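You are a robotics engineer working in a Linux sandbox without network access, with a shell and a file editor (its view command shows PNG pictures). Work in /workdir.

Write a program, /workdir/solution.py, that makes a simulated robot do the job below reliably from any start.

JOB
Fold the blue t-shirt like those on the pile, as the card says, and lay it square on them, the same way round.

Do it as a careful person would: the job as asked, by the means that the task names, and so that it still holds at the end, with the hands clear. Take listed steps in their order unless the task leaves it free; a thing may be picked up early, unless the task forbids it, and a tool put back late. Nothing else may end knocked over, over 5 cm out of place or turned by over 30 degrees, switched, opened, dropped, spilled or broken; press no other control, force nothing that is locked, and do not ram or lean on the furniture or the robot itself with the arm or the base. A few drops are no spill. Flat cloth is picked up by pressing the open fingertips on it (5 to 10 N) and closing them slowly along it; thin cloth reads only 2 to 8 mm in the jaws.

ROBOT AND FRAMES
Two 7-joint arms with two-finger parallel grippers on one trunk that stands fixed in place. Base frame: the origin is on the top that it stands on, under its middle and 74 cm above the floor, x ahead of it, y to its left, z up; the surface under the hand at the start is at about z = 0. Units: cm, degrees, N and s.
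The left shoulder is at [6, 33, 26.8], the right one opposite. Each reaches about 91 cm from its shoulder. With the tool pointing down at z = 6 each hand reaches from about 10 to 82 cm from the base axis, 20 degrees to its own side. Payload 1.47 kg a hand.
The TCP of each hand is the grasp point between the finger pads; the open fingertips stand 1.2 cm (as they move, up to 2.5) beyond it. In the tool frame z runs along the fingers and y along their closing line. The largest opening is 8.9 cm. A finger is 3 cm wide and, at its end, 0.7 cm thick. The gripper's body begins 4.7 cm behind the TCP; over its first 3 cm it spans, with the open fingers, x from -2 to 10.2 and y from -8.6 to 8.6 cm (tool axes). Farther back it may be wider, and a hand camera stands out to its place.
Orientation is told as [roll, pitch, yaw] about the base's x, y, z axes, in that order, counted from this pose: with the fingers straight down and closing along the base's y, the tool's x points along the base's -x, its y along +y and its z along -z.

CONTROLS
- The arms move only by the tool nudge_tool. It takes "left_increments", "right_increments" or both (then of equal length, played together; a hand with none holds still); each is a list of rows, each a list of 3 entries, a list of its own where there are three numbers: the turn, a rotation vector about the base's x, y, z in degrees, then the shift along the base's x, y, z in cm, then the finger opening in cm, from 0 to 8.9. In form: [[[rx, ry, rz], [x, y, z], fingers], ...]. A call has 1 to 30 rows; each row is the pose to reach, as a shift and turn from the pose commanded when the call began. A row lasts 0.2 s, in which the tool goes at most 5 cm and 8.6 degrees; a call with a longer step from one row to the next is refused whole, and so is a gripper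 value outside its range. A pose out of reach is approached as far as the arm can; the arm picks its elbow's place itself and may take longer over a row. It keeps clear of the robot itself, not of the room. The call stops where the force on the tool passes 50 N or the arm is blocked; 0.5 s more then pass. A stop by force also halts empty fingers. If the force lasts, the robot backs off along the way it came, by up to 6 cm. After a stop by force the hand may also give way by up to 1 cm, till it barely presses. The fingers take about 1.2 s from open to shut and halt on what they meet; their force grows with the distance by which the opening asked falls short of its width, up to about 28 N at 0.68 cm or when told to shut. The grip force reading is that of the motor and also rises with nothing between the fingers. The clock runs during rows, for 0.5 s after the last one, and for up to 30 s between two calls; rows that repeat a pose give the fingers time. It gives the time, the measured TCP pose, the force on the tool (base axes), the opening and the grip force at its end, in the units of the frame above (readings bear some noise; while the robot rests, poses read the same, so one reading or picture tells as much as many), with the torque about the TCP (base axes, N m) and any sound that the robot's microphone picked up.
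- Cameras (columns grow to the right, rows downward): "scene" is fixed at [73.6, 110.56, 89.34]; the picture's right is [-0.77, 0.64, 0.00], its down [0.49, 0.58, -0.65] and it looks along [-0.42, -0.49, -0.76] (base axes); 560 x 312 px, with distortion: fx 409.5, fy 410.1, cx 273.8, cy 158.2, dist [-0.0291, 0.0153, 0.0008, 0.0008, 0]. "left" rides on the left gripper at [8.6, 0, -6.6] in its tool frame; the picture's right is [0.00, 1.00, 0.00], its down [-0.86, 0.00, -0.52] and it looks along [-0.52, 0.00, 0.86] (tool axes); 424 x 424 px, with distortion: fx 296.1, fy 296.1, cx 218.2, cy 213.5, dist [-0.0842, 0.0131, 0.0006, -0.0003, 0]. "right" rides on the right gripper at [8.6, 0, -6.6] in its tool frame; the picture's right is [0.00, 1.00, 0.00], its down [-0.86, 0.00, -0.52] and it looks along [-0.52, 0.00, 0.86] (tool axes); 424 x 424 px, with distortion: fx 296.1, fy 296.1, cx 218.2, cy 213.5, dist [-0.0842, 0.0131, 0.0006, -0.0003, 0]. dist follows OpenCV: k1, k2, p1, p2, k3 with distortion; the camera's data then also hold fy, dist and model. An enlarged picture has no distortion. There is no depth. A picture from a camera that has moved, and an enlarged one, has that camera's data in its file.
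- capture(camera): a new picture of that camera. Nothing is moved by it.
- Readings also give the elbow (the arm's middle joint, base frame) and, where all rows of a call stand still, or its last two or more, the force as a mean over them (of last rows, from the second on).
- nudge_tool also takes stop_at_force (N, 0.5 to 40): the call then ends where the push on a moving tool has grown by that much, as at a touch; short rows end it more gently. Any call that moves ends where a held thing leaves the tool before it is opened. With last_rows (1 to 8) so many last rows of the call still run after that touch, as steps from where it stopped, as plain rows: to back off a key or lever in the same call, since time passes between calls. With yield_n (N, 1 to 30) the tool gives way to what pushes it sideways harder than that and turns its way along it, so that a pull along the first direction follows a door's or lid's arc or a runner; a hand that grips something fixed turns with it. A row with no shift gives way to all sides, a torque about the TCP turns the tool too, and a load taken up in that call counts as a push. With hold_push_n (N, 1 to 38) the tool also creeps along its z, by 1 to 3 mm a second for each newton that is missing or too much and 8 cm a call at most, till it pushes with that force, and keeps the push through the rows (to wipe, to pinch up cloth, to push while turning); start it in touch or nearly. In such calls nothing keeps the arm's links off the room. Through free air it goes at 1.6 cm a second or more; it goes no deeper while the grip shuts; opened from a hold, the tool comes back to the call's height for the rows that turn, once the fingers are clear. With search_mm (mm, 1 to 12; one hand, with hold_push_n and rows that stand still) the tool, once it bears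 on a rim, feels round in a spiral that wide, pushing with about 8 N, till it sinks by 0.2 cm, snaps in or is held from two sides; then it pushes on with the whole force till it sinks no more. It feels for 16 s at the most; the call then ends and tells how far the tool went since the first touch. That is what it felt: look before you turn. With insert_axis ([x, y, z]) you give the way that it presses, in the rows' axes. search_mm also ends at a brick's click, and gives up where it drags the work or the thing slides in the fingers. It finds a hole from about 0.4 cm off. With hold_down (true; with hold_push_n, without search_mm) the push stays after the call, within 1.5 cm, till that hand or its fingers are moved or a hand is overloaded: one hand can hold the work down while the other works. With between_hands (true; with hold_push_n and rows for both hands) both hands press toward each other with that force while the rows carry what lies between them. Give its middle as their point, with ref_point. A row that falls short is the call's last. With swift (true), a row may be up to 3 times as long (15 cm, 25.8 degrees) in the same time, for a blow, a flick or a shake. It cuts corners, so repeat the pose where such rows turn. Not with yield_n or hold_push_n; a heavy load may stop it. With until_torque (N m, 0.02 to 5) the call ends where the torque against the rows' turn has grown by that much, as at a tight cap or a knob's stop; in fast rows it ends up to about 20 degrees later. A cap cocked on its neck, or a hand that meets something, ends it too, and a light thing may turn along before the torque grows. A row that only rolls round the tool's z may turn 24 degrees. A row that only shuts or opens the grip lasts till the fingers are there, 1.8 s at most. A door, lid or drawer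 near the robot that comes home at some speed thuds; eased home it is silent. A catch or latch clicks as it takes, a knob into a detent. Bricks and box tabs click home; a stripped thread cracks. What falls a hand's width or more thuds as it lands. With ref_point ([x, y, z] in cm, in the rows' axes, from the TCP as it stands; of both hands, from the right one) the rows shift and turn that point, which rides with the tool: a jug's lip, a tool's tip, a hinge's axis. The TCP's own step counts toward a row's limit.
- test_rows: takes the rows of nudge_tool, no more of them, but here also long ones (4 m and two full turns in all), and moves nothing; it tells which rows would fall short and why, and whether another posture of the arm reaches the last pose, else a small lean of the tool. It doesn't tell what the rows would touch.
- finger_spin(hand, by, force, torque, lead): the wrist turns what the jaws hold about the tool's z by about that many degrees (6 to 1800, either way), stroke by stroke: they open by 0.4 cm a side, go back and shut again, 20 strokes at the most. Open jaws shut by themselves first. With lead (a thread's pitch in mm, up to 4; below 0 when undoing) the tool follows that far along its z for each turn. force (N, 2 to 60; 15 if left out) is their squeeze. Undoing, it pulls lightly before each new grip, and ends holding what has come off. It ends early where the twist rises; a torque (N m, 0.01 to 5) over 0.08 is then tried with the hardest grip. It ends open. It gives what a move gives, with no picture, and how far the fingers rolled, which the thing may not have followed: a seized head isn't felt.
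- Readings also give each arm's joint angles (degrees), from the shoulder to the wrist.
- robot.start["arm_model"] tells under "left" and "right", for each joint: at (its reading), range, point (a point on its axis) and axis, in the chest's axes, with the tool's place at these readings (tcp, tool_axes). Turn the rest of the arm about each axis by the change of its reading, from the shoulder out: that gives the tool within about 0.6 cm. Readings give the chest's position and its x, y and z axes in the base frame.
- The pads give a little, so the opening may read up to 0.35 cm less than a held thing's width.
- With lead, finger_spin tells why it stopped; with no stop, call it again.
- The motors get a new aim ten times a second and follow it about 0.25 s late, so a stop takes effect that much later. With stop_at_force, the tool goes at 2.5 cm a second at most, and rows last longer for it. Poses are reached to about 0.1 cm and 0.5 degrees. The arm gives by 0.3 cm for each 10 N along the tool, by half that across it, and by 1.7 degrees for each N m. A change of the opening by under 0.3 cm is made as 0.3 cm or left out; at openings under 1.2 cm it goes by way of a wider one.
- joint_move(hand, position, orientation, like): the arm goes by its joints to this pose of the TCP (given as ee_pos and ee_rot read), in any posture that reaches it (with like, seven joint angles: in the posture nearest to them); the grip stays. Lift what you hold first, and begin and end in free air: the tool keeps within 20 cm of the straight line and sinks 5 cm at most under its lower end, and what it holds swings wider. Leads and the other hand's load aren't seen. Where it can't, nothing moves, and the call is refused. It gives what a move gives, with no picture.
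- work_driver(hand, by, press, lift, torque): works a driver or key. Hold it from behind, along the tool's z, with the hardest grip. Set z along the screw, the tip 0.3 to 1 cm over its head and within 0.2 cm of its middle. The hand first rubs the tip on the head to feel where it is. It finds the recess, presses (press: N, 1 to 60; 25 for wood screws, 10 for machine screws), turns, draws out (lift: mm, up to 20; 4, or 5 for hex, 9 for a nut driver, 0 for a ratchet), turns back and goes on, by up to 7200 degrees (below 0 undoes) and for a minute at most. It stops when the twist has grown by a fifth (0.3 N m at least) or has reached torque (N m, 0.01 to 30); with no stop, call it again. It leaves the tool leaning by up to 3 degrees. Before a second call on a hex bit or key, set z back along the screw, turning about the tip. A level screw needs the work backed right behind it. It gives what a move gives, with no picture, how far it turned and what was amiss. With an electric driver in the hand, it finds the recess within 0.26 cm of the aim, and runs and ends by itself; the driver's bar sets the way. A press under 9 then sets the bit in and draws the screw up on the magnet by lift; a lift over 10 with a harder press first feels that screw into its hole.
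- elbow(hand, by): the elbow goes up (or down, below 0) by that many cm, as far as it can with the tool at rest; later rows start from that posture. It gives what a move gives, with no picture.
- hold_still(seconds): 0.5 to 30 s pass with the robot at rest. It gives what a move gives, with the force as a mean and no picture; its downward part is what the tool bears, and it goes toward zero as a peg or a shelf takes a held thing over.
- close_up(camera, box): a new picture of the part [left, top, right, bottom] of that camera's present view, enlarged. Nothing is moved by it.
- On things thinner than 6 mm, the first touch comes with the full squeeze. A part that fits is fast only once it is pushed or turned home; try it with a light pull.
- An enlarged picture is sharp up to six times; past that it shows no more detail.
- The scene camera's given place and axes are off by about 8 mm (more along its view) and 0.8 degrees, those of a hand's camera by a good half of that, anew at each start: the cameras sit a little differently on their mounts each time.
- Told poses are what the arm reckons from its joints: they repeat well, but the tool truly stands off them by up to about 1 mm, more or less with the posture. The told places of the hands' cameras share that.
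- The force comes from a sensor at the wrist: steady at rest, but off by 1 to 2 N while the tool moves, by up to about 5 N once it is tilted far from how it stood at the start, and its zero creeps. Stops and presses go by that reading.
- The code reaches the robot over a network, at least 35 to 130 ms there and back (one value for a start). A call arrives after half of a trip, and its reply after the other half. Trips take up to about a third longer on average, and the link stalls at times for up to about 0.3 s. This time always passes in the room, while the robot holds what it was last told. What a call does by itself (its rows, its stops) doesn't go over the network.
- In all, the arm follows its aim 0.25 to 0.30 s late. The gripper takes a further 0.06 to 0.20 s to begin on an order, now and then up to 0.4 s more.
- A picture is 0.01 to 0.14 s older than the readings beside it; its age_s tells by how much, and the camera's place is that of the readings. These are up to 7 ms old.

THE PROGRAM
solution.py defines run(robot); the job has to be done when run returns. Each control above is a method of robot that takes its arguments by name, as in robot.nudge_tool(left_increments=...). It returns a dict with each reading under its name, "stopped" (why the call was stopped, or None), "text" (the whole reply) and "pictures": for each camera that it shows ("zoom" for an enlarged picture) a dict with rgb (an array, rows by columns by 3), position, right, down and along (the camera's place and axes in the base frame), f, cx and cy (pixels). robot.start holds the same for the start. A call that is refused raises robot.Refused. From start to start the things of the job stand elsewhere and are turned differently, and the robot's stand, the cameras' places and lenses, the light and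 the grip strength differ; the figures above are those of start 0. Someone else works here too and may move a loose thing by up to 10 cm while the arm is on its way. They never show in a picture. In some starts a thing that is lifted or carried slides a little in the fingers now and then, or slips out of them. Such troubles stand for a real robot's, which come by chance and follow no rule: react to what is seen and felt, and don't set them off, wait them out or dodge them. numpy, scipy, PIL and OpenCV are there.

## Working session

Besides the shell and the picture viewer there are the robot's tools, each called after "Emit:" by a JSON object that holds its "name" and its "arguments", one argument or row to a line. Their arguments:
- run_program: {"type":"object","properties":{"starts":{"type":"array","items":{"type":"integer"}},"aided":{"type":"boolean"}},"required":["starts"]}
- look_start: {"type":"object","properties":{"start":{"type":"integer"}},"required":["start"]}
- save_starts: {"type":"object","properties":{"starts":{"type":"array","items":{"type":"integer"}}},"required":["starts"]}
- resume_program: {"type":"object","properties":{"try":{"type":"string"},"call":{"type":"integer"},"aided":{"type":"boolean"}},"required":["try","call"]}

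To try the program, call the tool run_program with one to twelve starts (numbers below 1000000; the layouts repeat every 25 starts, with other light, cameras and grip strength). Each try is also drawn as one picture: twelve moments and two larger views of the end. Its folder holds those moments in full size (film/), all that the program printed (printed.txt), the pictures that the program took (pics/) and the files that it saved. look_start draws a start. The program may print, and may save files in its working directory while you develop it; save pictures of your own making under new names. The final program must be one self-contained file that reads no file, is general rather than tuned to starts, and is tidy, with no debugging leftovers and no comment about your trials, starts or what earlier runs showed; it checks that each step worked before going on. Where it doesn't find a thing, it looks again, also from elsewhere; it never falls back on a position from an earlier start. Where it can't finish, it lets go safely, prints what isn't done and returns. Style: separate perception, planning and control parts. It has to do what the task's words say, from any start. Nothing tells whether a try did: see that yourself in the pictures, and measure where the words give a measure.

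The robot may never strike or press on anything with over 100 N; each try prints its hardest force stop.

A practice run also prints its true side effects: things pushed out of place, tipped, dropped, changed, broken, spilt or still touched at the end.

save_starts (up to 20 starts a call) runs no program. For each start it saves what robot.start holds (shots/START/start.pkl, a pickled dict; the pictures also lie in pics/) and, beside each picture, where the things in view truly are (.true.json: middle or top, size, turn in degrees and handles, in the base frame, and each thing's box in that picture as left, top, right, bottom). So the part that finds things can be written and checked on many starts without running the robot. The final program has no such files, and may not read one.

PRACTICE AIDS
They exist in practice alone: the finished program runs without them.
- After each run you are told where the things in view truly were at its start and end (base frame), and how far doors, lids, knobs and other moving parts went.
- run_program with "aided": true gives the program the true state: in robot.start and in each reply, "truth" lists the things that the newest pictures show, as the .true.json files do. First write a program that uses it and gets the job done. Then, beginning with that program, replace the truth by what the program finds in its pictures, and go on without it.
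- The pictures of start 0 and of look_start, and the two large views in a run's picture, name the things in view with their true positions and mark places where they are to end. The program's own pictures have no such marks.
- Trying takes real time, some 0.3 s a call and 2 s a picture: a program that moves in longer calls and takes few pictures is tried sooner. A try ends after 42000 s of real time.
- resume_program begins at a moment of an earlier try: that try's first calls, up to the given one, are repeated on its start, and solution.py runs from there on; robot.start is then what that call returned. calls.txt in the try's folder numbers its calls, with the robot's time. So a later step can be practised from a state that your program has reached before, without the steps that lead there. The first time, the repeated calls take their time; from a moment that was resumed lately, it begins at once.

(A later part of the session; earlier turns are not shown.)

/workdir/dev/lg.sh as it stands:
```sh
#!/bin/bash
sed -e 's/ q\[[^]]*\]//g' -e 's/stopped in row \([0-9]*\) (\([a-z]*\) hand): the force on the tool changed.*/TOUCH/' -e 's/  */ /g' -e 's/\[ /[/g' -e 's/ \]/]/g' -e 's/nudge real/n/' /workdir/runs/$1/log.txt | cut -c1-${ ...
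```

```bash
cd /workdir; for s in 29 30 37 45 34 39 41 42; do echo "== $s"; dev/lg.sh 032_start$s 260 | awk '/>> finish_parcel/{f=1} f' | grep -E 'parcel|bulge|placed_on|>> stack|TRUTH|!!|find_pile|o0\.[0-9]+ .*o0|o1\.' | tail -22; done | cut -c1-240
```

```text
== 29
 parcel <[11.5 41.8] -83.6 [36.2 29.1]> mark <[1.1 0.] -2.0 > collar True
#130 pic left TRUTH [7.1 11. 0.9] [8.2 22.2 1.2] [13.4 24.9 1.4] [10.7 21.2 2.8] [0.4 17.8 0.2] open 0.28 top 4.8 
 parcel <[18.1 17.5] 1.9 [36.2 28.4]> mark <[2.1 -0.3] 0.0 > collar True
#133 pic left TRUTH [7.1 11. 0.9] [8.2 22.2 1.2] [13.4 24.9 1.4] [10.7 21.2 2.8] [0.4 17.8 0.2] open 0.28 top 4.8 
 = find_pile <[16.8 93.8] -2.3 >
#140 pic left TRUTH [7.1 11. 0.9] [8.2 22.2 1.2] [13.4 24.9 1.4] [10.7 21.2 2.8] [0.4 17.8 0.2] open 0.28 top 4.8 
 = find_pile <[16.4 55.] 11.1 >
#146 pic left TRUTH [7.1 11. 0.9] [8.2 22.2 1.2] [13.4 24.9 1.4] [10.7 21.2 2.8] [0.4 17.8 0.2] open 0.28 top 4.8 
 = find_pile <[16.8 53.6] 6.6 >
#148 pic left TRUTH [7.1 11. 0.9] [8.2 22.2 1.2] [13.4 24.9 1.4] [10.7 21.2 2.8] [0.4 17.8 0.2] open 0.28 top 4.8 
>> stack (<[18.1 17.5] 1.9 [36.2 28.4]>)
#152 n 215 t=411.3 | l [10. 29.2 0.6] F[-0.8 -1.5 10.1] o0.8 | r [33.3 30.3 0.7] F[-0.6 0.7 10.4] o0.77 
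#153 n 192 t=416.7 | l [7.7 62.9 5.7] F[-0.8 -0.1 0.2] o0.77 | r [31. 65.8 5.8] F[-0.5 -0.2 2.7] o0.61 
#154 pic scene TRUTH [7.6 44.4 4.8] [6.4 56.7 5.5] [11.5 59.9 4.8] [9.3 55.2 6.3] [0.2 51.8 4.1] open 0.28 top 8.6 PILE [16.7 53.5] 7.1
#158 pic left TRUTH [7.6 44.4 4.8] [6.4 56.7 5.5] [11.5 60. 4.9] [9.3 55.2 6.4] [0.2 51.8 4.1] open 0.3 top 8.3 
 = placed_on <[18. 52.3] 10.6 >
!! check_stack Trouble('the shirt does not lie square on the pile')
!! attempt Trouble('the shirt does not lie square on the pile')
!! fold_and_stack TimeUp('time is up')
#163 pic left TRUTH [5.3 73.6 4.8] [4. 85.9 5.5] [9. 89.3 4.9] [6.9 84.4 6.4] [-2.4 81. 4.1] open 0.3 top 8.2 
 = find_pile <[14. 82.6] 9.1 >
#166 pic scene TRUTH [5.3 73.6 4.8] [4. 85.9 5.5] [9. 89.3 4.9] [6.9 84.4 6.4] [-2.4 81. 4.1] open 0.3 top 8.2 
== 30
#142 pic left TRUTH [11.5 36.1 4.8] [11.1 45.8 5.] [18.4 51.7 4.9] [13.9 47. 6.3] [4.5 41.8 4.1] open 0.3 top 7.5 
 = placed_on <[21.3 42.6] 8.4 >
!! check_stack Trouble('the shirt does not lie square on the pile')
!! attempt Trouble('the shirt does not lie square on the pile')
#146 pic left TRUTH [11.5 36.1 4.8] [11.1 45.8 5.] [18.4 51.7 4.9] [13.9 47. 6.3] [4.5 41.8 4.1] open 0.3 top 7.5 
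#156 pic left TRUTH [24.6 -7.6 0.2] [34.3 -3.4 0.2] [12.2 13.9 0.5] [21.1 11.3 2.4] [16.6 27.3 4.7] open 0.2 top 10.3 
 = find_pile <[20.5 44.2] 4.2 >
#162 pic left TRUTH [24.6 -7.6 0.2] [34.3 -3.4 0.2] [12.2 13.9 0.5] [21.1 11.3 2.4] [16.5 27.6 4.] open 0.21 top 10.3 
 = find_pile <[20.7 86.9] 0.3 >
#165 pic left TRUTH [24.6 -7.6 0.2] [34.3 -3.4 0.2] [12.2 13.9 0.5] [21.1 11.3 2.4] [16.5 27.6 4.] open 0.21 top 10.3 
#168 pic left TRUTH [24.6 -7.6 0.2] [34.3 -3.4 0.2] [12.2 13.9 0.5] [21.1 11.3 2.4] [16.5 27.6 4.] open 0.21 top 10.3 
#179 pic left TRUTH [22.5 38.4 0.3] [25.6 21. 1.1] [24.9 12. 47.2] [25.4 29.6 5.3] [27.2 15.7 21.8] open 0.14 top 49.1 
!! take_by_side TimeUp('time is up')
!! open_out TimeUp('time is up')
!! attempt TimeUp('time is up')
!! fold_and_stack TimeUp('time is up')
#183 n 42 t=505.9 | l [20.8 50.9 39.7] F[-0.3 -0.8 -0.9] o0.27 | r [20.9 19. 40.] F[-0.2 0.2 -0.6] o0.49 
#190 pic left TRUTH [21. 50.3 5.] [26.2 35.8 0.1] [22. -1.7 2.1] [10.4 24.4 0.1] [22. 19.8 1.] open 0.27 top 7.6 
 = find_pile <[20.7 86.9] 0.3 >
#196 pic left TRUTH [19.7 44.6 5.3] [26.3 34.5 0.2] [21.9 -2.1 2.] [10.4 24.3 0.1] [21.9 19.3 1.] open 0.24 top 8.1 
 = find_pile <[18. 58.8] -2.9 >
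#199 pic scene TRUTH [19.7 44.6 5.3] [26.3 34.5 0.2] [21.9 -2.1 2.] [10.4 24.3 0.1] [21.9 19.3 1.] open 0.24 top 8.1 
== 37
#131 pic left TRUTH [7.7 13.3 1.] [11.4 23.6 1.] [16.4 21.1 0.8] [15.3 21.9 1.8] [3.3 22.3 1.] open 0.3 top 3.7 
 parcel <[18.9 16.] -18.8 [36.9 28.6]> mark <[0.4 -0.2] 2.0 > collar True
#139 pic left TRUTH [9.1 10.2 1.1] [9.1 20.8 1.] [14.8 20.2 0.8] [13.4 20.5 1.8] [2.2 17.1 1.2] open 0.29 top 3.7 
 parcel <[18.8 16.4] 1.5 [36.9 28.5]> mark <[0.4 -0.4] 1.0 > collar True
#142 pic left TRUTH [9.1 10.2 1.1] [9.1 20.8 1.] [14.8 20.2 0.8] [13.4 20.5 1.8] [2.2 17.1 1.2] open 0.29 top 3.7 
#144 pic left TRUTH [9.1 10.2 1.1] [9.1 20.8 1.] [14.8 20.2 0.8] [13.4 20.5 1.8] [2.2 17.1 1.2] open 0.29 top 3.7 
 = find_pile <[16.6 90.4] 6.7 >
#150 pic left TRUTH [9.1 10.2 1.1] [9.1 20.8 1.] [14.8 20.2 0.8] [13.4 20.5 1.8] [2.2 17.1 1.2] open 0.29 top 3.7 
 = find_pile <[18.1 52.5] 3.6 >
#152 pic left TRUTH [9.1 10.2 1.1] [9.1 20.8 1.] [14.8 20.2 0.8] [13.4 20.5 1.8] [2.2 17.1 1.2] open 0.29 top 3.7 
>> stack (<[18.8 16.4] 1.5 [36.9 28.5]>)
#156 n 47 t=433.8 | l [11.8 28. 0.7] F[-0.2 -0.2 9.7] o0.64 | r [34.4 29.1 0.7] F[-0.7 -0.3 10.1] o0.7 
#161 n 90 t=446.1 | l [10.6 61.2 5.8] F[0.1 0.1 1.] o0.83 | r [33.4 64. 6.] F[-0.6 -0.4 1.4] o0.64 
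#162 pic scene TRUTH [10.8 41.6 4.7] [8.9 57.2 5.1] [14.9 54.3 4.4] [12.8 54. 6.2] [2.6 50.8 4.3] open 0.29 top 8.6 PILE [18. 52.3] 3.8
#165 pic left TRUTH [10.8 41.6 4.7] [9. 57. 5.1] [14.9 54.3 4.4] [12.8 53.8 6.3] [2.6 50.8 4.4] open 0.31 top 7.8 
 = placed_on <[19.6 51.] 9.1 >
!! check_stack Trouble('the shirt does not lie square on the pile')
!! attempt Trouble('the shirt does not lie square on the pile')
!! fold_and_stack TimeUp('time is up')
#169 pic left TRUTH [8.9 54. 4.7] [7.9 69.5 5.1] [13.6 66.3 4.4] [11.4 66.1 6.3] [1.1 63.6 4.4] open 0.3 top 7.8 
 = find_pile <[15.9 64.8] 3.6 >
#172 pic scene TRUTH [8.9 54. 4.7] [7.9 69.5 5.1] [13.6 66.3 4.4] [11.4 66.1 6.3] [1.1 63.6 4.4] open 0.3 top 7.8 
== 45
 = finish_parcel <[15.9 43.2] -85.6 [36.7 30.]>
#141 pic left TRUTH [12.9 -0.9 0.7] [12. 12.7 0.8] [22.7 16.8 0.9] [16.6 11.8 2.1] [6.2 9.9 0.2] open 0.3 top 3.6 
 parcel <[23. 8.8] 6.0 [37.1 30.6]> mark <[1.1 1.6] -3.5 > collar True
#144 pic left TRUTH [12.9 -0.9 0.7] [12. 12.7 0.8] [22.7 16.8 0.9] [16.6 11.8 2.1] [6.2 9.9 0.2] open 0.3 top 3.6 
 = find_pile <[19.4 92.4] -0.4 >
#150 pic left TRUTH [12.9 -0.9 0.7] [12. 12.7 0.8] [22.7 16.8 0.9] [16.6 11.8 2.1] [6.2 9.9 0.2] open 0.3 top 3.6 
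 = find_pile <[19.3 45.5] 13.3 >
#153 pic left TRUTH [12.9 -0.9 0.7] [12. 12.7 0.8] [22.7 16.8 0.9] [16.6 11.8 2.1] [6.2 9.9 0.2] open 0.3 top 3.6 
>> stack (<[23. 8.8] 6.0 [37.1 30.6]>)
#157 n 81 t=455.2 | l [15.2 21.2 0.7] F[0.4 -0.4 10.5] o0.56 | r [37.6 23.2 0.7] F[-1.5 -1.8 12.8] o0.8 
#162 n 142 t=467.1 | l [10.2 54.2 5.9] F[0.5 0.5 0.] o0.67 | r [32.2 59.9 5.9] F[-1.2 -1.4 0.6] o0.67 
#163 pic scene TRUTH [17.4 29.1 5.1] [20.6 38.7 5.2] [20.2 46.9 5.3] [22. 40.1 5.2] [4. 43.9 4.1] open 0.31 top 9.3 PILE [19.4 45.2] 13.4
#166 pic left TRUTH [17.4 29. 5.] [20.5 38.7 5.2] [20.3 46.9 5.4] [22. 40.1 5.2] [4. 43.9 4.1] open 0.32 top 9.3 
 = placed_on <[21.2 44.3] 20.2 >
!! check_stack Trouble('the shirt does not lie square on the pile')
!! attempt Trouble('the shirt does not lie square on the pile')
!! fold_and_stack TimeUp('time is up')
#170 pic left TRUTH [15. 48.5 4.6] [18.2 58.2 5.2] [17.9 66.4 5.4] [19.7 59.7 5.2] [1.7 63.3 4.1] open 0.32 top 9.3 
 = find_pile <[15.6 67.7] 18.0 >
#174 pic left TRUTH [15.8 47.8 4.7] [18.8 57.5 5.2] [18.3 65.7 5.4] [20.3 59. 5.2] [2.2 62.3 4.1] open 0.31 top 9.3 
 = find_pile <[16.2 66.9] 18.7 >
#177 pic scene TRUTH [15.8 47.8 4.7] [18.8 57.5 5.2] [18.3 65.7 5.4] [20.3 59. 5.2] [2.2 62.3 4.1] open 0.31 top 9.3 
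== 34
 parcel <[10.4 49.4] -87.6 [36.1 29.]> mark <[0.8 0.5] 1.0 > collar True
 = bulge 0.5
 = finish_parcel <[10.4 49.4] -87.6 [36.1 29.]>
#122 pic left TRUTH [7.5 12.2 1.] [7.8 24.8 1.5] [17.6 24.7 2.] [12.9 21.7 2.5] [1.5 17.7 0.2] open 0.3 top 3.7 
 parcel <[18.2 17.4] 1.3 [35.6 28.8]> mark <[0.7 0.3] 2.0 > collar True
#125 pic left TRUTH [7.5 12.2 1.] [7.8 24.8 1.5] [17.6 24.7 2.] [12.9 21.7 2.5] [1.5 17.7 0.2] open 0.3 top 3.7 
#127 pic left TRUTH [7.5 12.2 1.] [7.8 24.8 1.5] [17.6 24.7 2.] [12.9 21.7 2.5] [1.5 17.7 0.2] open 0.3 top 3.7 
 = find_pile <[19.1 91.4] -0.2 >
#133 pic left TRUTH [7.5 12.2 1.] [7.8 24.8 1.5] [17.6 24.7 2.] [12.9 21.7 2.5] [1.5 17.7 0.2] open 0.3 top 3.7 
 = find_pile <[16.9 54.1] 5.7 >
#135 pic left TRUTH [7.5 12.2 1.] [7.8 24.8 1.5] [17.6 24.7 2.] [12.9 21.7 2.5] [1.5 17.7 0.2] open 0.3 top 3.7 
>> stack (<[18.2 17.4] 1.3 [35.6 28.8]>)
#139 n 88 t=380.8 | l [9.1 29.6 0.6] F[-0.9 0.9 10.3] o0.76 | r [33.2 30.5 0.8] F[-0.1 -1.1 9.6] o0.68 
#140 n 153 t=386.6 | l [6.8 63.9 5.7] F[-0.6 -0.6 0.7] o0.68 | r [30.9 66.5 5.9] F[-1.1 -1.1 2.3] o0.6 
#141 pic scene TRUTH [7.2 46.1 4.9] [6.1 60.2 5.3] [15.8 60.7 5.5] [11.1 56.4 6.1] [0.6 52.3 4.1] open 0.28 top 9.2 PILE [17. 54.] 5.7
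#144 pic left TRUTH [7.4 46.1 4.9] [6. 60. 5.4] [15.7 60.7 5.6] [11.1 56.4 6.1] [0.7 52.1 4.1] open 0.3 top 8.1 
 = placed_on <[17.5 53.5] 8.9 >
#146 pic left TRUTH [7.4 46.1 4.9] [6. 60. 5.4] [15.7 60.7 5.6] [11.1 56.4 6.1] [0.7 52.1 4.1] open 0.3 top 8.1 
 = find_pile <[15.7 54.6] 8.5 >
#150 pic left TRUTH [7.3 51.9 4.9] [6. 65.9 5.4] [15.7 66.5 5.6] [11.1 62.2 6.1] [0.5 58. 4.1] open 0.3 top 8.1 
 = find_pile <[15.6 60.2] 8.0 >
#153 pic scene TRUTH [7.3 51.9 4.9] [6. 65.9 5.4] [15.7 66.5 5.6] [11.1 62.2 6.1] [0.5 58. 4.1] open 0.3 top 8.1 
== 39
 = bulge 0.2
 = finish_parcel <[11.8 50.5] -85.7 [36.7 28.7]>
#125 pic left TRUTH [8.1 9.2 0.9] [8.3 19.6 1.4] [16.7 20.8 0.9] [14.5 21. 2.5] [2.1 16.6 0.2] open 0.29 top 3.6 
 parcel <[18.9 16.7] 2.7 [36.5 28.9]> mark <[0.5 0.2] 2.0 > collar True
#128 pic left TRUTH [8.1 9.2 0.9] [8.3 19.6 1.4] [16.7 20.8 0.9] [14.5 21. 2.5] [2.1 16.6 0.2] open 0.29 top 3.6 
#130 pic left TRUTH [8.1 9.2 0.9] [8.3 19.6 1.4] [16.7 20.8 0.9] [14.5 21. 2.5] [2.1 16.6 0.2] open 0.29 top 3.6 
 = find_pile <[17.3 94.5] -2.9 >
#136 pic left TRUTH [8.1 9.2 0.9] [8.3 19.6 1.4] [16.7 20.8 0.9] [14.5 21. 2.5] [2.1 16.6 0.2] open 0.29 top 3.6 
 = find_pile <[16.8 53.4] 8.7 >
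#138 pic left TRUTH [8.1 9.2 0.9] [8.3 19.6 1.4] [16.7 20.8 0.9] [14.5 21. 2.5] [2.1 16.6 0.2] open 0.29 top 3.6 
>> stack (<[18.9 16.7] 2.7 [36.5 28.9]>)
#142 n 76 t=371.2 | l [11. 28.2 0.7] F[0.2 -0.8 11.7] o0.83 | r [34. 29.9 0.7] F[-0.1 -1. 10.7] o0.65 
#146 n 97 t=378.9 | r [33.3 29.1 0.9] F[-1.1 -0.2 7.1] o1.0 
#147 n 161 t=384.4 | l [8. 62.4 5.9] F[0.2 0.8 0.3] o0.68 | r [30.1 65.4 5.9] F[0.4 -0.3 2.4] o0.83 
#148 pic scene TRUTH [8.6 43.6 4.9] [6.7 54.7 4.9] [14.5 57. 4.7] [12.3 56.5 6.2] [1.6 51.1 4.1] open 0.28 top 9.1 PILE [16.8 53.3] 8.9
#151 pic left TRUTH [8.7 43.7 4.8] [6.7 54.6 4.9] [14.5 57. 4.7] [12.3 56.5 6.2] [1.6 51.1 4.1] open 0.3 top 7.8 
 = placed_on <[17.8 52.9] 12.4 >
#153 pic left TRUTH [8.7 43.7 4.8] [6.7 54.6 4.9] [14.5 57. 4.7] [12.3 56.5 6.2] [1.6 51.1 4.1] open 0.3 top 7.8 
 = find_pile <[15.9 54.3] 12.2 >
#157 pic left TRUTH [6.1 58.5 4.8] [3.9 69.4 4.9] [11.7 72. 4.7] [9.5 71.4 6.2] [-1.2 65.7 4.1] open 0.3 top 7.8 
 = find_pile <[13.1 69.3] 13.2 >
#160 pic scene TRUTH [6.1 58.5 4.8] [3.9 69.4 4.9] [11.7 72. 4.7] [9.5 71.4 6.2] [-1.2 65.7 4.1] open 0.3 top 7.8 
== 41
 = finish_parcel <[16.7 42.7] -84.9 [35.1 30.2]>
#133 pic left TRUTH [11.9 1. 1.] [13.4 16.4 0.9] [22.7 17.9 0.9] [16.3 2.7 0.8] [7.1 10.4 0.2] open 0.3 top 3.7 
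 parcel <[23.5 8.4] -2.3 [35.3 30.1]> mark <[1. -0.3] 1.0 > collar True
#136 pic left TRUTH [11.9 1. 1.] [13.4 16.4 0.9] [22.7 17.9 0.9] [16.3 2.7 0.8] [7.1 10.4 0.2] open 0.3 top 3.7 
#138 pic left TRUTH [11.9 1. 1.] [13.4 16.4 0.9] [22.7 17.9 0.9] [16.3 2.7 0.8] [7.1 10.4 0.2] open 0.3 top 3.7 
 = find_pile <[23.7 92.9] -1.6 >
#144 pic left TRUTH [11.9 1. 1.] [13.4 16.4 0.9] [22.7 17.9 0.9] [16.3 2.7 0.8] [7.1 10.4 0.2] open 0.3 top 3.7 
 = find_pile <[24.4 45.6] 6.2 >
#150 pic left TRUTH [11.9 1. 1.] [13.4 16.4 0.9] [22.7 17.9 0.9] [16.3 2.7 0.8] [7.1 10.4 0.2] open 0.3 top 3.7 
 = find_pile <[24.5 44.8] 3.5 >
#152 pic left TRUTH [11.9 1. 1.] [13.4 16.4 0.9] [22.7 17.9 0.9] [16.3 2.7 0.8] [7.1 10.4 0.2] open 0.3 top 3.7 
>> stack (<[23.5 8.4] -2.3 [35.3 30.1]>)
#156 n 85 t=436.9 | l [14.8 21.7 0.7] F[-1.1 0.8 9.6] o0.72 | r [39.1 19.9 0.7] F[0.1 -1.1 11.3] o0.65 
#161 n 152 t=449.1 | l [14.6 55.5 6.] F[-0.6 -0.6 0.1] o0.67 | r [38.2 55.1 5.8] F[0.1 -1.1 1.2] o0.67 
#162 pic scene TRUTH [15. 33.6 4.9] [14.1 50.5 4.8] [23.3 52.5 4.9] [18.9 36.1 4.7] [8.9 43.3 4.1] open 0.29 top 8.5 PILE [24.5 44.5] 4.1
#165 pic left TRUTH [15. 33.6 4.9] [14.1 50.3 4.8] [23.3 52.5 4.9] [18.9 36.1 4.7] [8.9 43.2 4.1] open 0.3 top 7.4 
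 = placed_on <[25.2 43.6] 5.4 >
#167 pic left TRUTH [15. 33.6 4.9] [14.1 50.3 4.8] [23.3 52.5 4.9] [18.9 36.1 4.7] [8.9 43.2 4.1] open 0.3 top 7.4 
 = find_pile <[23.7 44.1] 3.9 >
#171 pic left TRUTH [11.8 57.5 4.9] [11.3 74.1 4.8] [20.5 76.1 4.9] [15.8 59.9 4.7] [5.9 67.2 4.1] open 0.3 top 7.4 
 = find_pile <[20.7 67.7] 3.4 >
#174 pic scene TRUTH [11.8 57.5 4.9] [11.3 74.1 4.8] [20.5 76.1 4.9] [15.8 59.9 4.7] [5.9 67.2 4.1] open 0.3 top 7.4 
== 42
 parcel <[14.3 37.2] -82.6 [36. 28.9]> mark <[1.6 0.4] 4.0 > collar True
 = bulge 0.2
 = finish_parcel <[14.3 37.2] -82.6 [36. 28.9]>
#130 pic left TRUTH [7.5 8.5 1.] [8.3 21.3 1.2] [17.7 24.9 0.9] [14.1 17.5 1.9] [3.3 13.4 0.2] open 0.29 top 3.8 
 parcel <[19.6 14.6] 5.9 [35.3 29.]> mark <[1.2 0.3] 3.0 > collar True
#133 pic left TRUTH [7.5 8.5 1.] [8.3 21.3 1.2] [17.7 24.9 0.9] [14.1 17.5 1.9] [3.3 13.4 0.2] open 0.29 top 3.8 
#135 pic left TRUTH [7.5 8.5 1.] [8.3 21.3 1.2] [17.7 24.9 0.9] [14.1 17.5 1.9] [3.3 13.4 0.2] open 0.29 top 3.8 
 = find_pile <[16.6 93.7] -9.0 >
#141 pic left TRUTH [7.5 8.5 1.] [8.3 21.3 1.2] [17.7 24.9 0.9] [14.1 17.5 1.9] [3.3 13.4 0.2] open 0.29 top 3.8 
 = find_pile <[15.8 50.8] 8.9 >
#144 pic left TRUTH [7.5 8.5 1.] [8.3 21.3 1.2] [17.7 24.9 0.9] [14.1 17.5 1.9] [3.3 13.4 0.2] open 0.29 top 3.8 
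>> stack (<[19.6 14.6] 5.9 [35.3 29.]>)
#148 n 91 t=398.1 | l [9.3 26.1 0.7] F[-0.4 -1.5 10.1] o0.81 | r [33.4 28.3 0.7] F[-0.6 -1.8 9.4] o0.76 
#149 n 177 t=404.3 | l [4.9 60.1 5.7] F[-0.4 0. 0.8] o0.71 | r [29.1 63.4 5.8] F[-0.3 -1. 2.1] o0.64 
#150 pic scene TRUTH [5.1 42.8 4.9] [4.1 56.4 5.] [13.6 60.6 4.8] [10.5 52. 5.4] [0.3 48. 4.1] open 0.28 top 9.2 PILE [15.8 50.4] 8.2
#153 pic left TRUTH [5.2 42.7 4.9] [4.1 56.3 5.1] [13.5 60.6 4.9] [10.5 52. 5.4] [0.2 47.9 4.1] open 0.3 top 8.0 
 = placed_on <[16.4 50.] 10.6 >
#155 pic left TRUTH [5.2 42.7 4.9] [4.1 56.3 5.1] [13.5 60.6 4.9] [10.5 52. 5.4] [0.2 47.9 4.1] open 0.3 top 8.0 
 = find_pile <[14.9 51.1] 10.1 >
#160 pic left TRUTH [3.2 63.5 4.9] [1.7 77.1 5.1] [11. 81.7 4.9] [8.2 73. 5.4] [-2. 68.6 4.1] open 0.3 top 8.0 
 = find_pile <[12.7 72.4] 12.0 >
#163 pic scene TRUTH [3.2 63.5 4.9] [1.7 77.1 5.1] [11. 81.7 4.9] [8.2 73. 5.4] [-2. 68.6 4.1] open 0.3 top 8.0 
```

```bash
cd /workdir; cat dev/tv.py; python dev/tv.py 4 1.6 'check' '032_*'
```

```text
# tv.py COLS SCALE PATTERN RUNS : top views with outlines and true corners
from lib import *
import types
cols,k,pat=int(sys.argv[1]),float(sys.argv[2]),sys.argv[3]; ims=[];names=[]
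for d in [x for g in sys.argv[4:] for x in sorted(glob.glob('/workdir/runs/'+g))]:
    m=re.search(r'site .*> <\[ *(\S+) +(\S+?) *\]',open(d+'/log.txt').read()); y0=float(m.group(2)) if m else 6
    for f in sorted(glob.glob(d+'/top_*.npz')):
        if not re.search(pat,os.path.basename(f)): continue
        z=np.load(f); v=types.SimpleNamespace(rgb=z['rgb'].astype(float),STEP=0.25); h,w=v.rgb.shape[:2]
        v.xy=lattice((0,h*.25),(0,w*.25),.25)+z['o']; yr=(y0-10,y0+80)
        if w<290: yr=(v.xy[0,0,1],v.xy[0,-1,1])
        D=Draw(v,yr,k); D.outline(types.SimpleNamespace(mask=z['mask']))
        for p,t in zip(z['P'],['hA','hB','tB','tA','n']): D.dot(p,(255,255,255),t,2)
        ims.append(D.im); names.append(d.split('start')[-1]+' '+os.path.basename(f)[4:-4])
mont(ims,cols,'/workdir/v/a.png',names)
```

View /workdir/v/a.png

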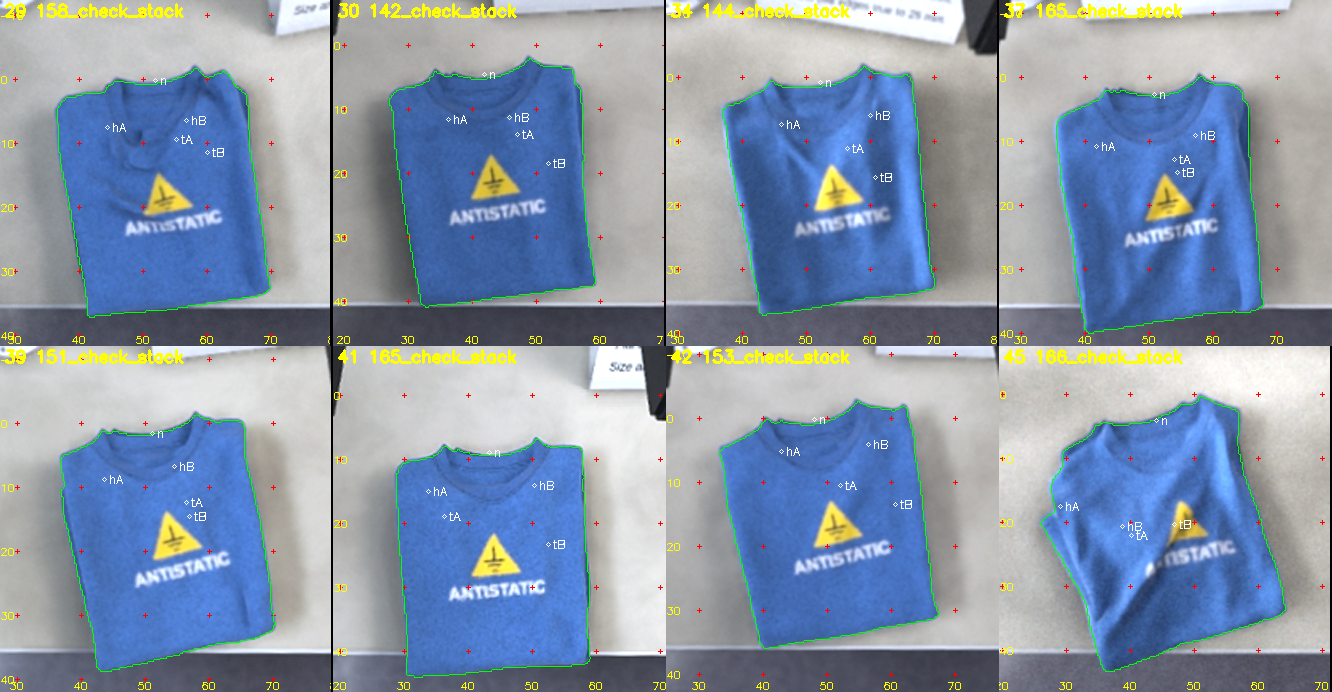

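```bash
cd /workdir; for s in 27 32 43 49; do echo "== $s"; cat runs/032_start$s/printed.txt; dev/lg.sh 032_start$s 130 | grep -v '^#' | grep -v 'pinch\|find_pile\|>> slide \|find_edge\|free_run' | tr '\n' ';' | cut -c1-3800; echo; done
```

```text
== 27
Attempt 1 failed: the left hand has no room to look.
Not done: the shirt does not lie neatly folded on the pile (time is up).
Mon Jan 4 04:25:48 2027;>> survey ();site 42.02510883038477 <[22. 65.3] 1.1 > <[16. 6.5] 0.0 >;end 99.78622415781062 park <[23.5 94.] 0.0 > clear [22. 43.] stand <[23.5 8.] 0.0 > bias {'left': array([0.2, -0.3])};>> fold_and_stack ();>> attempt ();>> slide_pile (<[23.5 94.] 0.0 >);>> open_out (); = loose_end <[9. 37.] 106.6 89>;>> take_end (<[9. 37.] 106.6 89>);>> take_by_side ();>> take_tail (); = tail_end <[11.8 34.2] 156.6 105>;>> spread (); = spread 66.3;>> drape (66.3 32); = find_hem (<[34.5 22.] -70.1 106> <[35.8 67.5] 53.6 118>);>> spread (); = spread 76.2;>> drape (76.2 29); = find_shoulder <[17. 25.9] 48.1 >;>> spread (); = spread 63.9; = take_by_side 63.9;>> lay_out (62.9 6.5); = find_collar (<[15.9 7.8] 6.2 > 1.0); = lay_out <[15.9 7.8] 3.9 >;>> turn_over (<[15.9 7.8] 3.9 >);>> spread (57.5); = spread 63.2;>> lay_out (61.5 0.0); = find_collar (<[15.8 6.9] -1.5 > 0.8); = lay_out <[15.8 6.9] -0.1 >; = turn_over <[15.8 6.9] -0.1 >; = open_out <[15.8 6.9] -0.1 >; frame <[15.8 6.9] -0.1 > miss 0.8 len 67.25 corner [23.6 67.2]; inner [14. 13.6 13.2 13. 13. 13.2 13.2 13.2 13.2 13.8]; outer [21.8 26.9 27.2 26.5 24.2 23.8 24. 24. 23.8 23.8]; width [35.8 40.5 40.5 39.5 37.2 37. 37.2 37.2 37. 37.5];>> fold_outer_side (<[15.8 6.9] -0.1 >);>> fold_outer_sleeve (<[15.8 6.9] -0.1 >); = find_collar (<[16.9 7.6] -1.0 > 0.3); = find_sleeve_tip (22.8 15.9); = find_collar (<[16.6 7.6] -0.8 > 0.4); = fold_outer_side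 <[16.6 7.6] -0.1 >; frame <[16.6 7.6] -0.1 > miss 0.4 len 67.0 corner ; inner [13.5 13.2 12.8 12.8 13. 13. 13. 12.8 12.8 13.2]; outer [14.5 14.2 14.2 14.2 14. 13.8 13.8 13.2 13.2 13.]; width [28. 27.5 27. 27. 27. 26.8 26.8 26. 26. 26.2];>> fold_across (<[16.6 7.6] -0.1 >); = folding_line <[19.7 0.1] 2.5 >; = sideways_shift -1.6;>> finish_parcel (); parcel <[15.5 42.6] -85.8 [36.3 28.]> mark <[0.8 0.2] 2.0 > collar True; = bulge 0.5; = finish_parcel <[15.5 42.6] -85.8 [36.3 28.]>;>> turn_round (<[15.5 42.6] -85.8 [36.3 28.]>); parcel <[15.7 39.8] -84.4 [33.1 27.9]> mark <[0.7 -1.] 5.5 > collar False;!! turn_round Trouble('the left hand has no room to look');!! attempt Trouble('the left hand has no room to look');>> start_over ();>> put_down ();>> attempt ();>> slide_pile (<[23.5 94.] 0.0 >);>> open_out (); = loose_end <[9.3 -2.] -141.7 103>;>> take_end (<[9.3 -2.] -141.7 103>);>> take_by_side ();>> take_tail (); = tail_end <[14.8 40.5] 127.5 131>;!! take_by_side TimeUp('time is up');!! open_out TimeUp('time is up');!! attempt TimeUp('time is up');!! fold_and_stack TimeUp('time is up');>> tidy_up ();>> put_down ();>> slide_pile (<[22. 65.3] 1.1 >);END Mon Jan 4 06:03:42 2027;

== 32
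Attempt 1 failed: the shirt does not lie open.
Not done: the shirt does not lie neatly folded on the pile (time is up).
Mon Jan 4 04:25:26 2027;>> survey ();site 42.05030079827535 <[19.1 63.1] -4.9 > <[16.1 6.5] 0.0 >;end 101.08067774842833 park <[20.7 94.] 0.0 > clear [22.1 43.] stand <[22.6 8.] 3.0 > bias {'left': array([0.4, -0.3])};>> fold_and_stack ();>> attempt ();>> slide_pile (<[20.7 94.] 0.0 >);>> open_out (); = loose_end <[9.3 44.8] 110.0 93>;>> take_end (<[9.3 44.8] 110.0 93>);>> take_by_side ();>> take_tail (); = tail_end <[25.1 40.5] 114.0 115>;>> spread (); = spread 59.9;>> drape (59.9 32);>> take_end (<[36.3 57.8] 44.9 119>);>> take_tail (); = tail_end <[24.6 49.5] 111.9 114>;>> spread (); = spread 72.1;>> drape (72.1 32);>> spread (); = spread 67.3;>> drape (67.3 37); = find_hem (<[28.6 22.] -45.4 115> <[31.6 67.] 38.8 105>);>> spread (); = spread 76.2;>> drape (76.2 29); = find_shoulder <[16.6 25.] 45.6 >;>> spread (); = spread 63.0; = take_by_side 63.0;>> lay_out (62.0 6.5); = find_collar (<[16.3 7.] -1.5 > 1.4); = lay_out <[16.3 7.] 4.4 >;>> turn_over (<[16.3 7.] 4.4 >);>> spread (59.2); = spread 64.6;>> lay_out (63.2 0.0); = find_collar (<[17.4 7.8] -1.2 > 1.1);!! lay_out Trouble('the shirt does not lie open');!! turn_over Trouble('the shirt does not lie open');!! open_out Trouble('the shirt does not lie open');!! attempt Trouble('the shirt does not lie open');>> start_over ();>> put_down ();>> attempt ();>> slide_pile (<[20.7 94.] 0.0 >);>> open_out (); = loose_end <[1.6 75.8] 133.9 97>;>> take_end (<[1.6 75.8] 133.9 97>);>> take_by_side ();>> take_tail (); = tail_end <[14.3 41.] 118.3 103>;!! take_by_side TimeUp('time is up');!! open_out TimeUp('time is up');!! attempt TimeUp('time is up');!! fold_and_stack TimeUp('time is up');>> tidy_up ();>> put_down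 ();>> slide_pile (<[19.1 63.1] -4.9 >);END Mon Jan 4 05:53:30 2027;

== 43
Attempt 1 failed: stopped in row 4 (left hand): the held thing left the tool; the commanded pose is now the measured one.
Not done: the shirt does not lie neatly folded on the pile (time is up).
Mon Jan 4 04:25:27 2027;>> survey ();site 41.9863249009999 <[20.2 77.9] -0.8 > <[16. 6.5] 0.0 >;end 109.40115820701234 park <[22.5 94.] 0.0 > clear [22. 43.] stand <[22.5 8.] 0.0 > bias {'left': array([-0.5, -0.6])};>> fold_and_stack ();>> attempt ();>> slide_pile (<[22.5 94.] 0.0 >);>> open_out (); = loose_end <[14. 53.5] 115.2 93>;>> take_end (<[14. 53.5] 115.2 93>);>> take_by_side ();>> take_tail (); = tail_end <[15.5 40.] 102.1 115>;>> spread (); = spread 71.2;>> drape (71.2 32); = find_hem (<[35.5 25.] -51.8 113> <[35.2 68.5] 36.2 128>);>> spread (); = spread 77.5;>> drape (77.5 29); = find_shoulder <[18.2 27.8] 48.6 >;>> spread (); = spread 64.1; = take_by_side 64.1;>> lay_out (63 6.5); = find_collar (<[17.2 8.3] 8.5 > 0.4); = lay_out <[17.2 8.3] 7.7 >;>> turn_over (<[17.2 8.3] 7.7 >);>> spread (58.8); = spread 64.0;>> lay_out (62.8 0.0); = find_collar (<[15.8 6.6] -2.0 > 0.8); = lay_out <[15.8 6.6] -0.2 >; = turn_over <[15.8 6.6] -0.2 >; = open_out <[15.8 6.6] -0.2 >; frame <[15.8 6.6] -0.2 > miss 0.8 len 68.5 corner [24. 68.5]; inner [14.2 14. 13.8 13.8 13.8 14. 14. 14. 14.2 14.2]; outer [22.2 27. 27. 26.5 25. 25.2 25. 25. 24.8 24.5]; width [36.5 41. 40.8 40.2 38.8 39.2 39. 39. 39. 38.8];>> fold_outer_side (<[15.8 6.6] -0.2 >);>> fold_outer_sleeve (<[15.8 6.6] -0.2 >); = find_collar (<[17.1 6.7] -1.2 > 0.4); = find_sleeve_tip (22.8 16.0); = find_collar (<[16.8 7.3] -1.0 > 0.4); = fold_outer_side <[16.8 7.3] 0.1 >; frame <[16.8 7.3] 0.1 > miss 0.4 len 67.5 corner ; inner [14. 13.8 13.5 13.5 13.5 13.8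 13.8 14. 14. 14.2]; outer [13.8 14.2 14.2 14. 14.2 14.5 14.5 14.5 14.2 14.]; width [27.8 28. 27.8 27.5 27.8 28.2 28.2 28.5 28.2 28.2];>> fold_across (<[16.8 7.3] 0.1 >); = folding_line <[20.1 -0.3] 2.9 >;!! fold_across Trouble('stopped in row 4 (left hand): the held thing left the tool; the commanded pose is now the measured one');!! attempt Trouble('stopped in row 4 (left hand): the held thing left the tool; the commanded pose is now the measured one');>> start_over ();>> put_down ();>> attempt ();>> slide_pile (<[22.5 94.] 0.0 >);>> open_out (); = loose_end <[25.7 9.8] -85.8 113>;>> take_end (<[25.7 9.8] -85.8 113>);>> take_by_side ();>> take_tail (); = tail_end <[15.5 39.5] 100.3 119>;>> spread (); = spread 67.0;>> drape (67.0 32);!! take_by_side TimeUp('time is up');!! open_out TimeUp('time is up');!! attempt TimeUp('time is up');!! fold_and_stack TimeUp('time is up');>> tidy_up ();>> put_down ();>> slide_pile (<[20.2 77.9] -0.8 >);END Mon Jan 4 06:02:45 2027;

== 49
Attempt 1 failed: the folded shirt does not show its front.
Not done: the shirt does not lie neatly folded on the pile (time is up).
Mon Jan 4 04:25:47 2027;>> survey ();site 36.785849366567554 <[14.1 64.8] -0.1 > <[10.8 7.3] 0.0 >;end 95.34707625621569 park <[16.4 92.3] 0.0 > clear [16.8 44.] stand <[18.3 16.] 3.0 > bias {'left': array([0.2, 0.2])};>> fold_and_stack ();>> attempt ();>> slide_pile (<[16.4 92.3] 0.0 >);>> open_out (); = loose_end <[5.5 37.6] 138.0 83>;>> take_end (<[5.5 37.6] 138.0 83>);>> take_by_side ();>> take_tail (); = tail_end <[26.3 44.3] 63.5 118>;>> spread (); = spread 65.0;>> drape (65.0 32);>> spread (); = spread 66.9;>> drape (66.9 37); = find_hem (<[22.8 22.6] -49.6 116> <[25. 68.6] 39.6 112>);>> spread (); = spread 76.0;>> drape (76.0 29); = find_shoulder <[13.9 27.] 49.1 >;>>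 spread (); = spread 62.8; = take_by_side 62.8;>> lay_out (61.8 6.5); = find_collar (<[10.8 8.6] 3.8 > 0.5); = lay_out <[10.8 8.6] 4.4 >;>> turn_over (<[10.8 8.6] 4.4 >);>> spread (58.8); = spread 61.7;>> lay_out (60.7 0.0); = find_collar (<[10.4 7.5] -2.0 > 0.8); = lay_out <[10.4 7.5] 0.1 >; = turn_over <[10.4 7.5] 0.1 >; = open_out <[10.4 7.5] 0.1 >; frame <[10.4 7.5] 0.1 > miss 0.8 len 68.125 corner [23.9 68.]; inner [14. 13.8 13.4 13.2 13.5 13.8 13.8 13.8 13.8 14.2]; outer [22.1 27. 27.2 26.8 25. 25. 25. 25. 24.9 24.5]; width [36.1 40.8 40.6 40. 38.5 38.8 38.8 38.8 38.6 38.8];>> fold_outer_side (<[10.4 7.5] 0.1 >);>> fold_outer_sleeve (<[10.4 7.5] 0.1 >); = find_collar (<[11.7 7.8] -0.8 > 0.3); = find_sleeve_tip (21.6 16.3); = find_collar (<[11.5 8.] -0.5 > 0.4); = fold_outer_side <[11.5 8.] 0.8 >; frame <[11.5 8.] 0.8 > miss 0.4 len 67.75 corner ; inner [13.8 13.2 13. 13. 13. 13.2 13.2 13.2 13.2 13.8]; outer [14. 14.2 14.5 14.5 14.5 14.5 14.5 14.5 14.1 13.5]; width [27.8 27.5 27.5 27.5 27.5 27.8 27.8 27.8 27.4 27.2];>> fold_across (<[11.5 8.] 0.8 >); = folding_line <[11.9 6.2] 1.1 >; = sideways_shift 0.4;>> finish_parcel (); parcel <[11.8 48.5] -88.8 [35.4 29.]> mark <[1. 0.3] 1.5 > collar True; = bulge 0.4; = finish_parcel <[11.8 48.5] -88.8 [35.4 29.]>;>> turn_round (<[11.8 48.5] -88.8 [35.4 29.]>);!! turn_round Trouble('the folded shirt does not show its front');!! attempt Trouble('the folded shirt does not show its front');>> start_over ();>> put_down ();>> attempt ();>> slide_pile (<[16.4 92.3] 0.0 >);>> open_out (); = loose_end <[-0.7 27.1] -142.1 115>;>> take_end (<[-0.7 27.1] -142.1 115>);>> take_by_side ();>> take_tail (); = tail_end <[17.8 14.3] 119.7 141>; = tail_end <[14.3 30.6] 120.9 127>;!! take_by_side TimeUp('time is up');!! open_out TimeUp('time is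 up');!! attempt TimeUp('time is up');!! fold_and_stack TimeUp('time is up');>> tidy_up ();>> put_down ();>> slide_pile (<[14.1 64.8] -0.1 >);END Mon Jan 4 06:03:39 2027;
```

```bash
cd /workdir; python dev/tv.py 4 1.05 'open|tail|drape|lay|fold|finish|turn' '032_start27' '032_start49'
```

```text
(no output)
```

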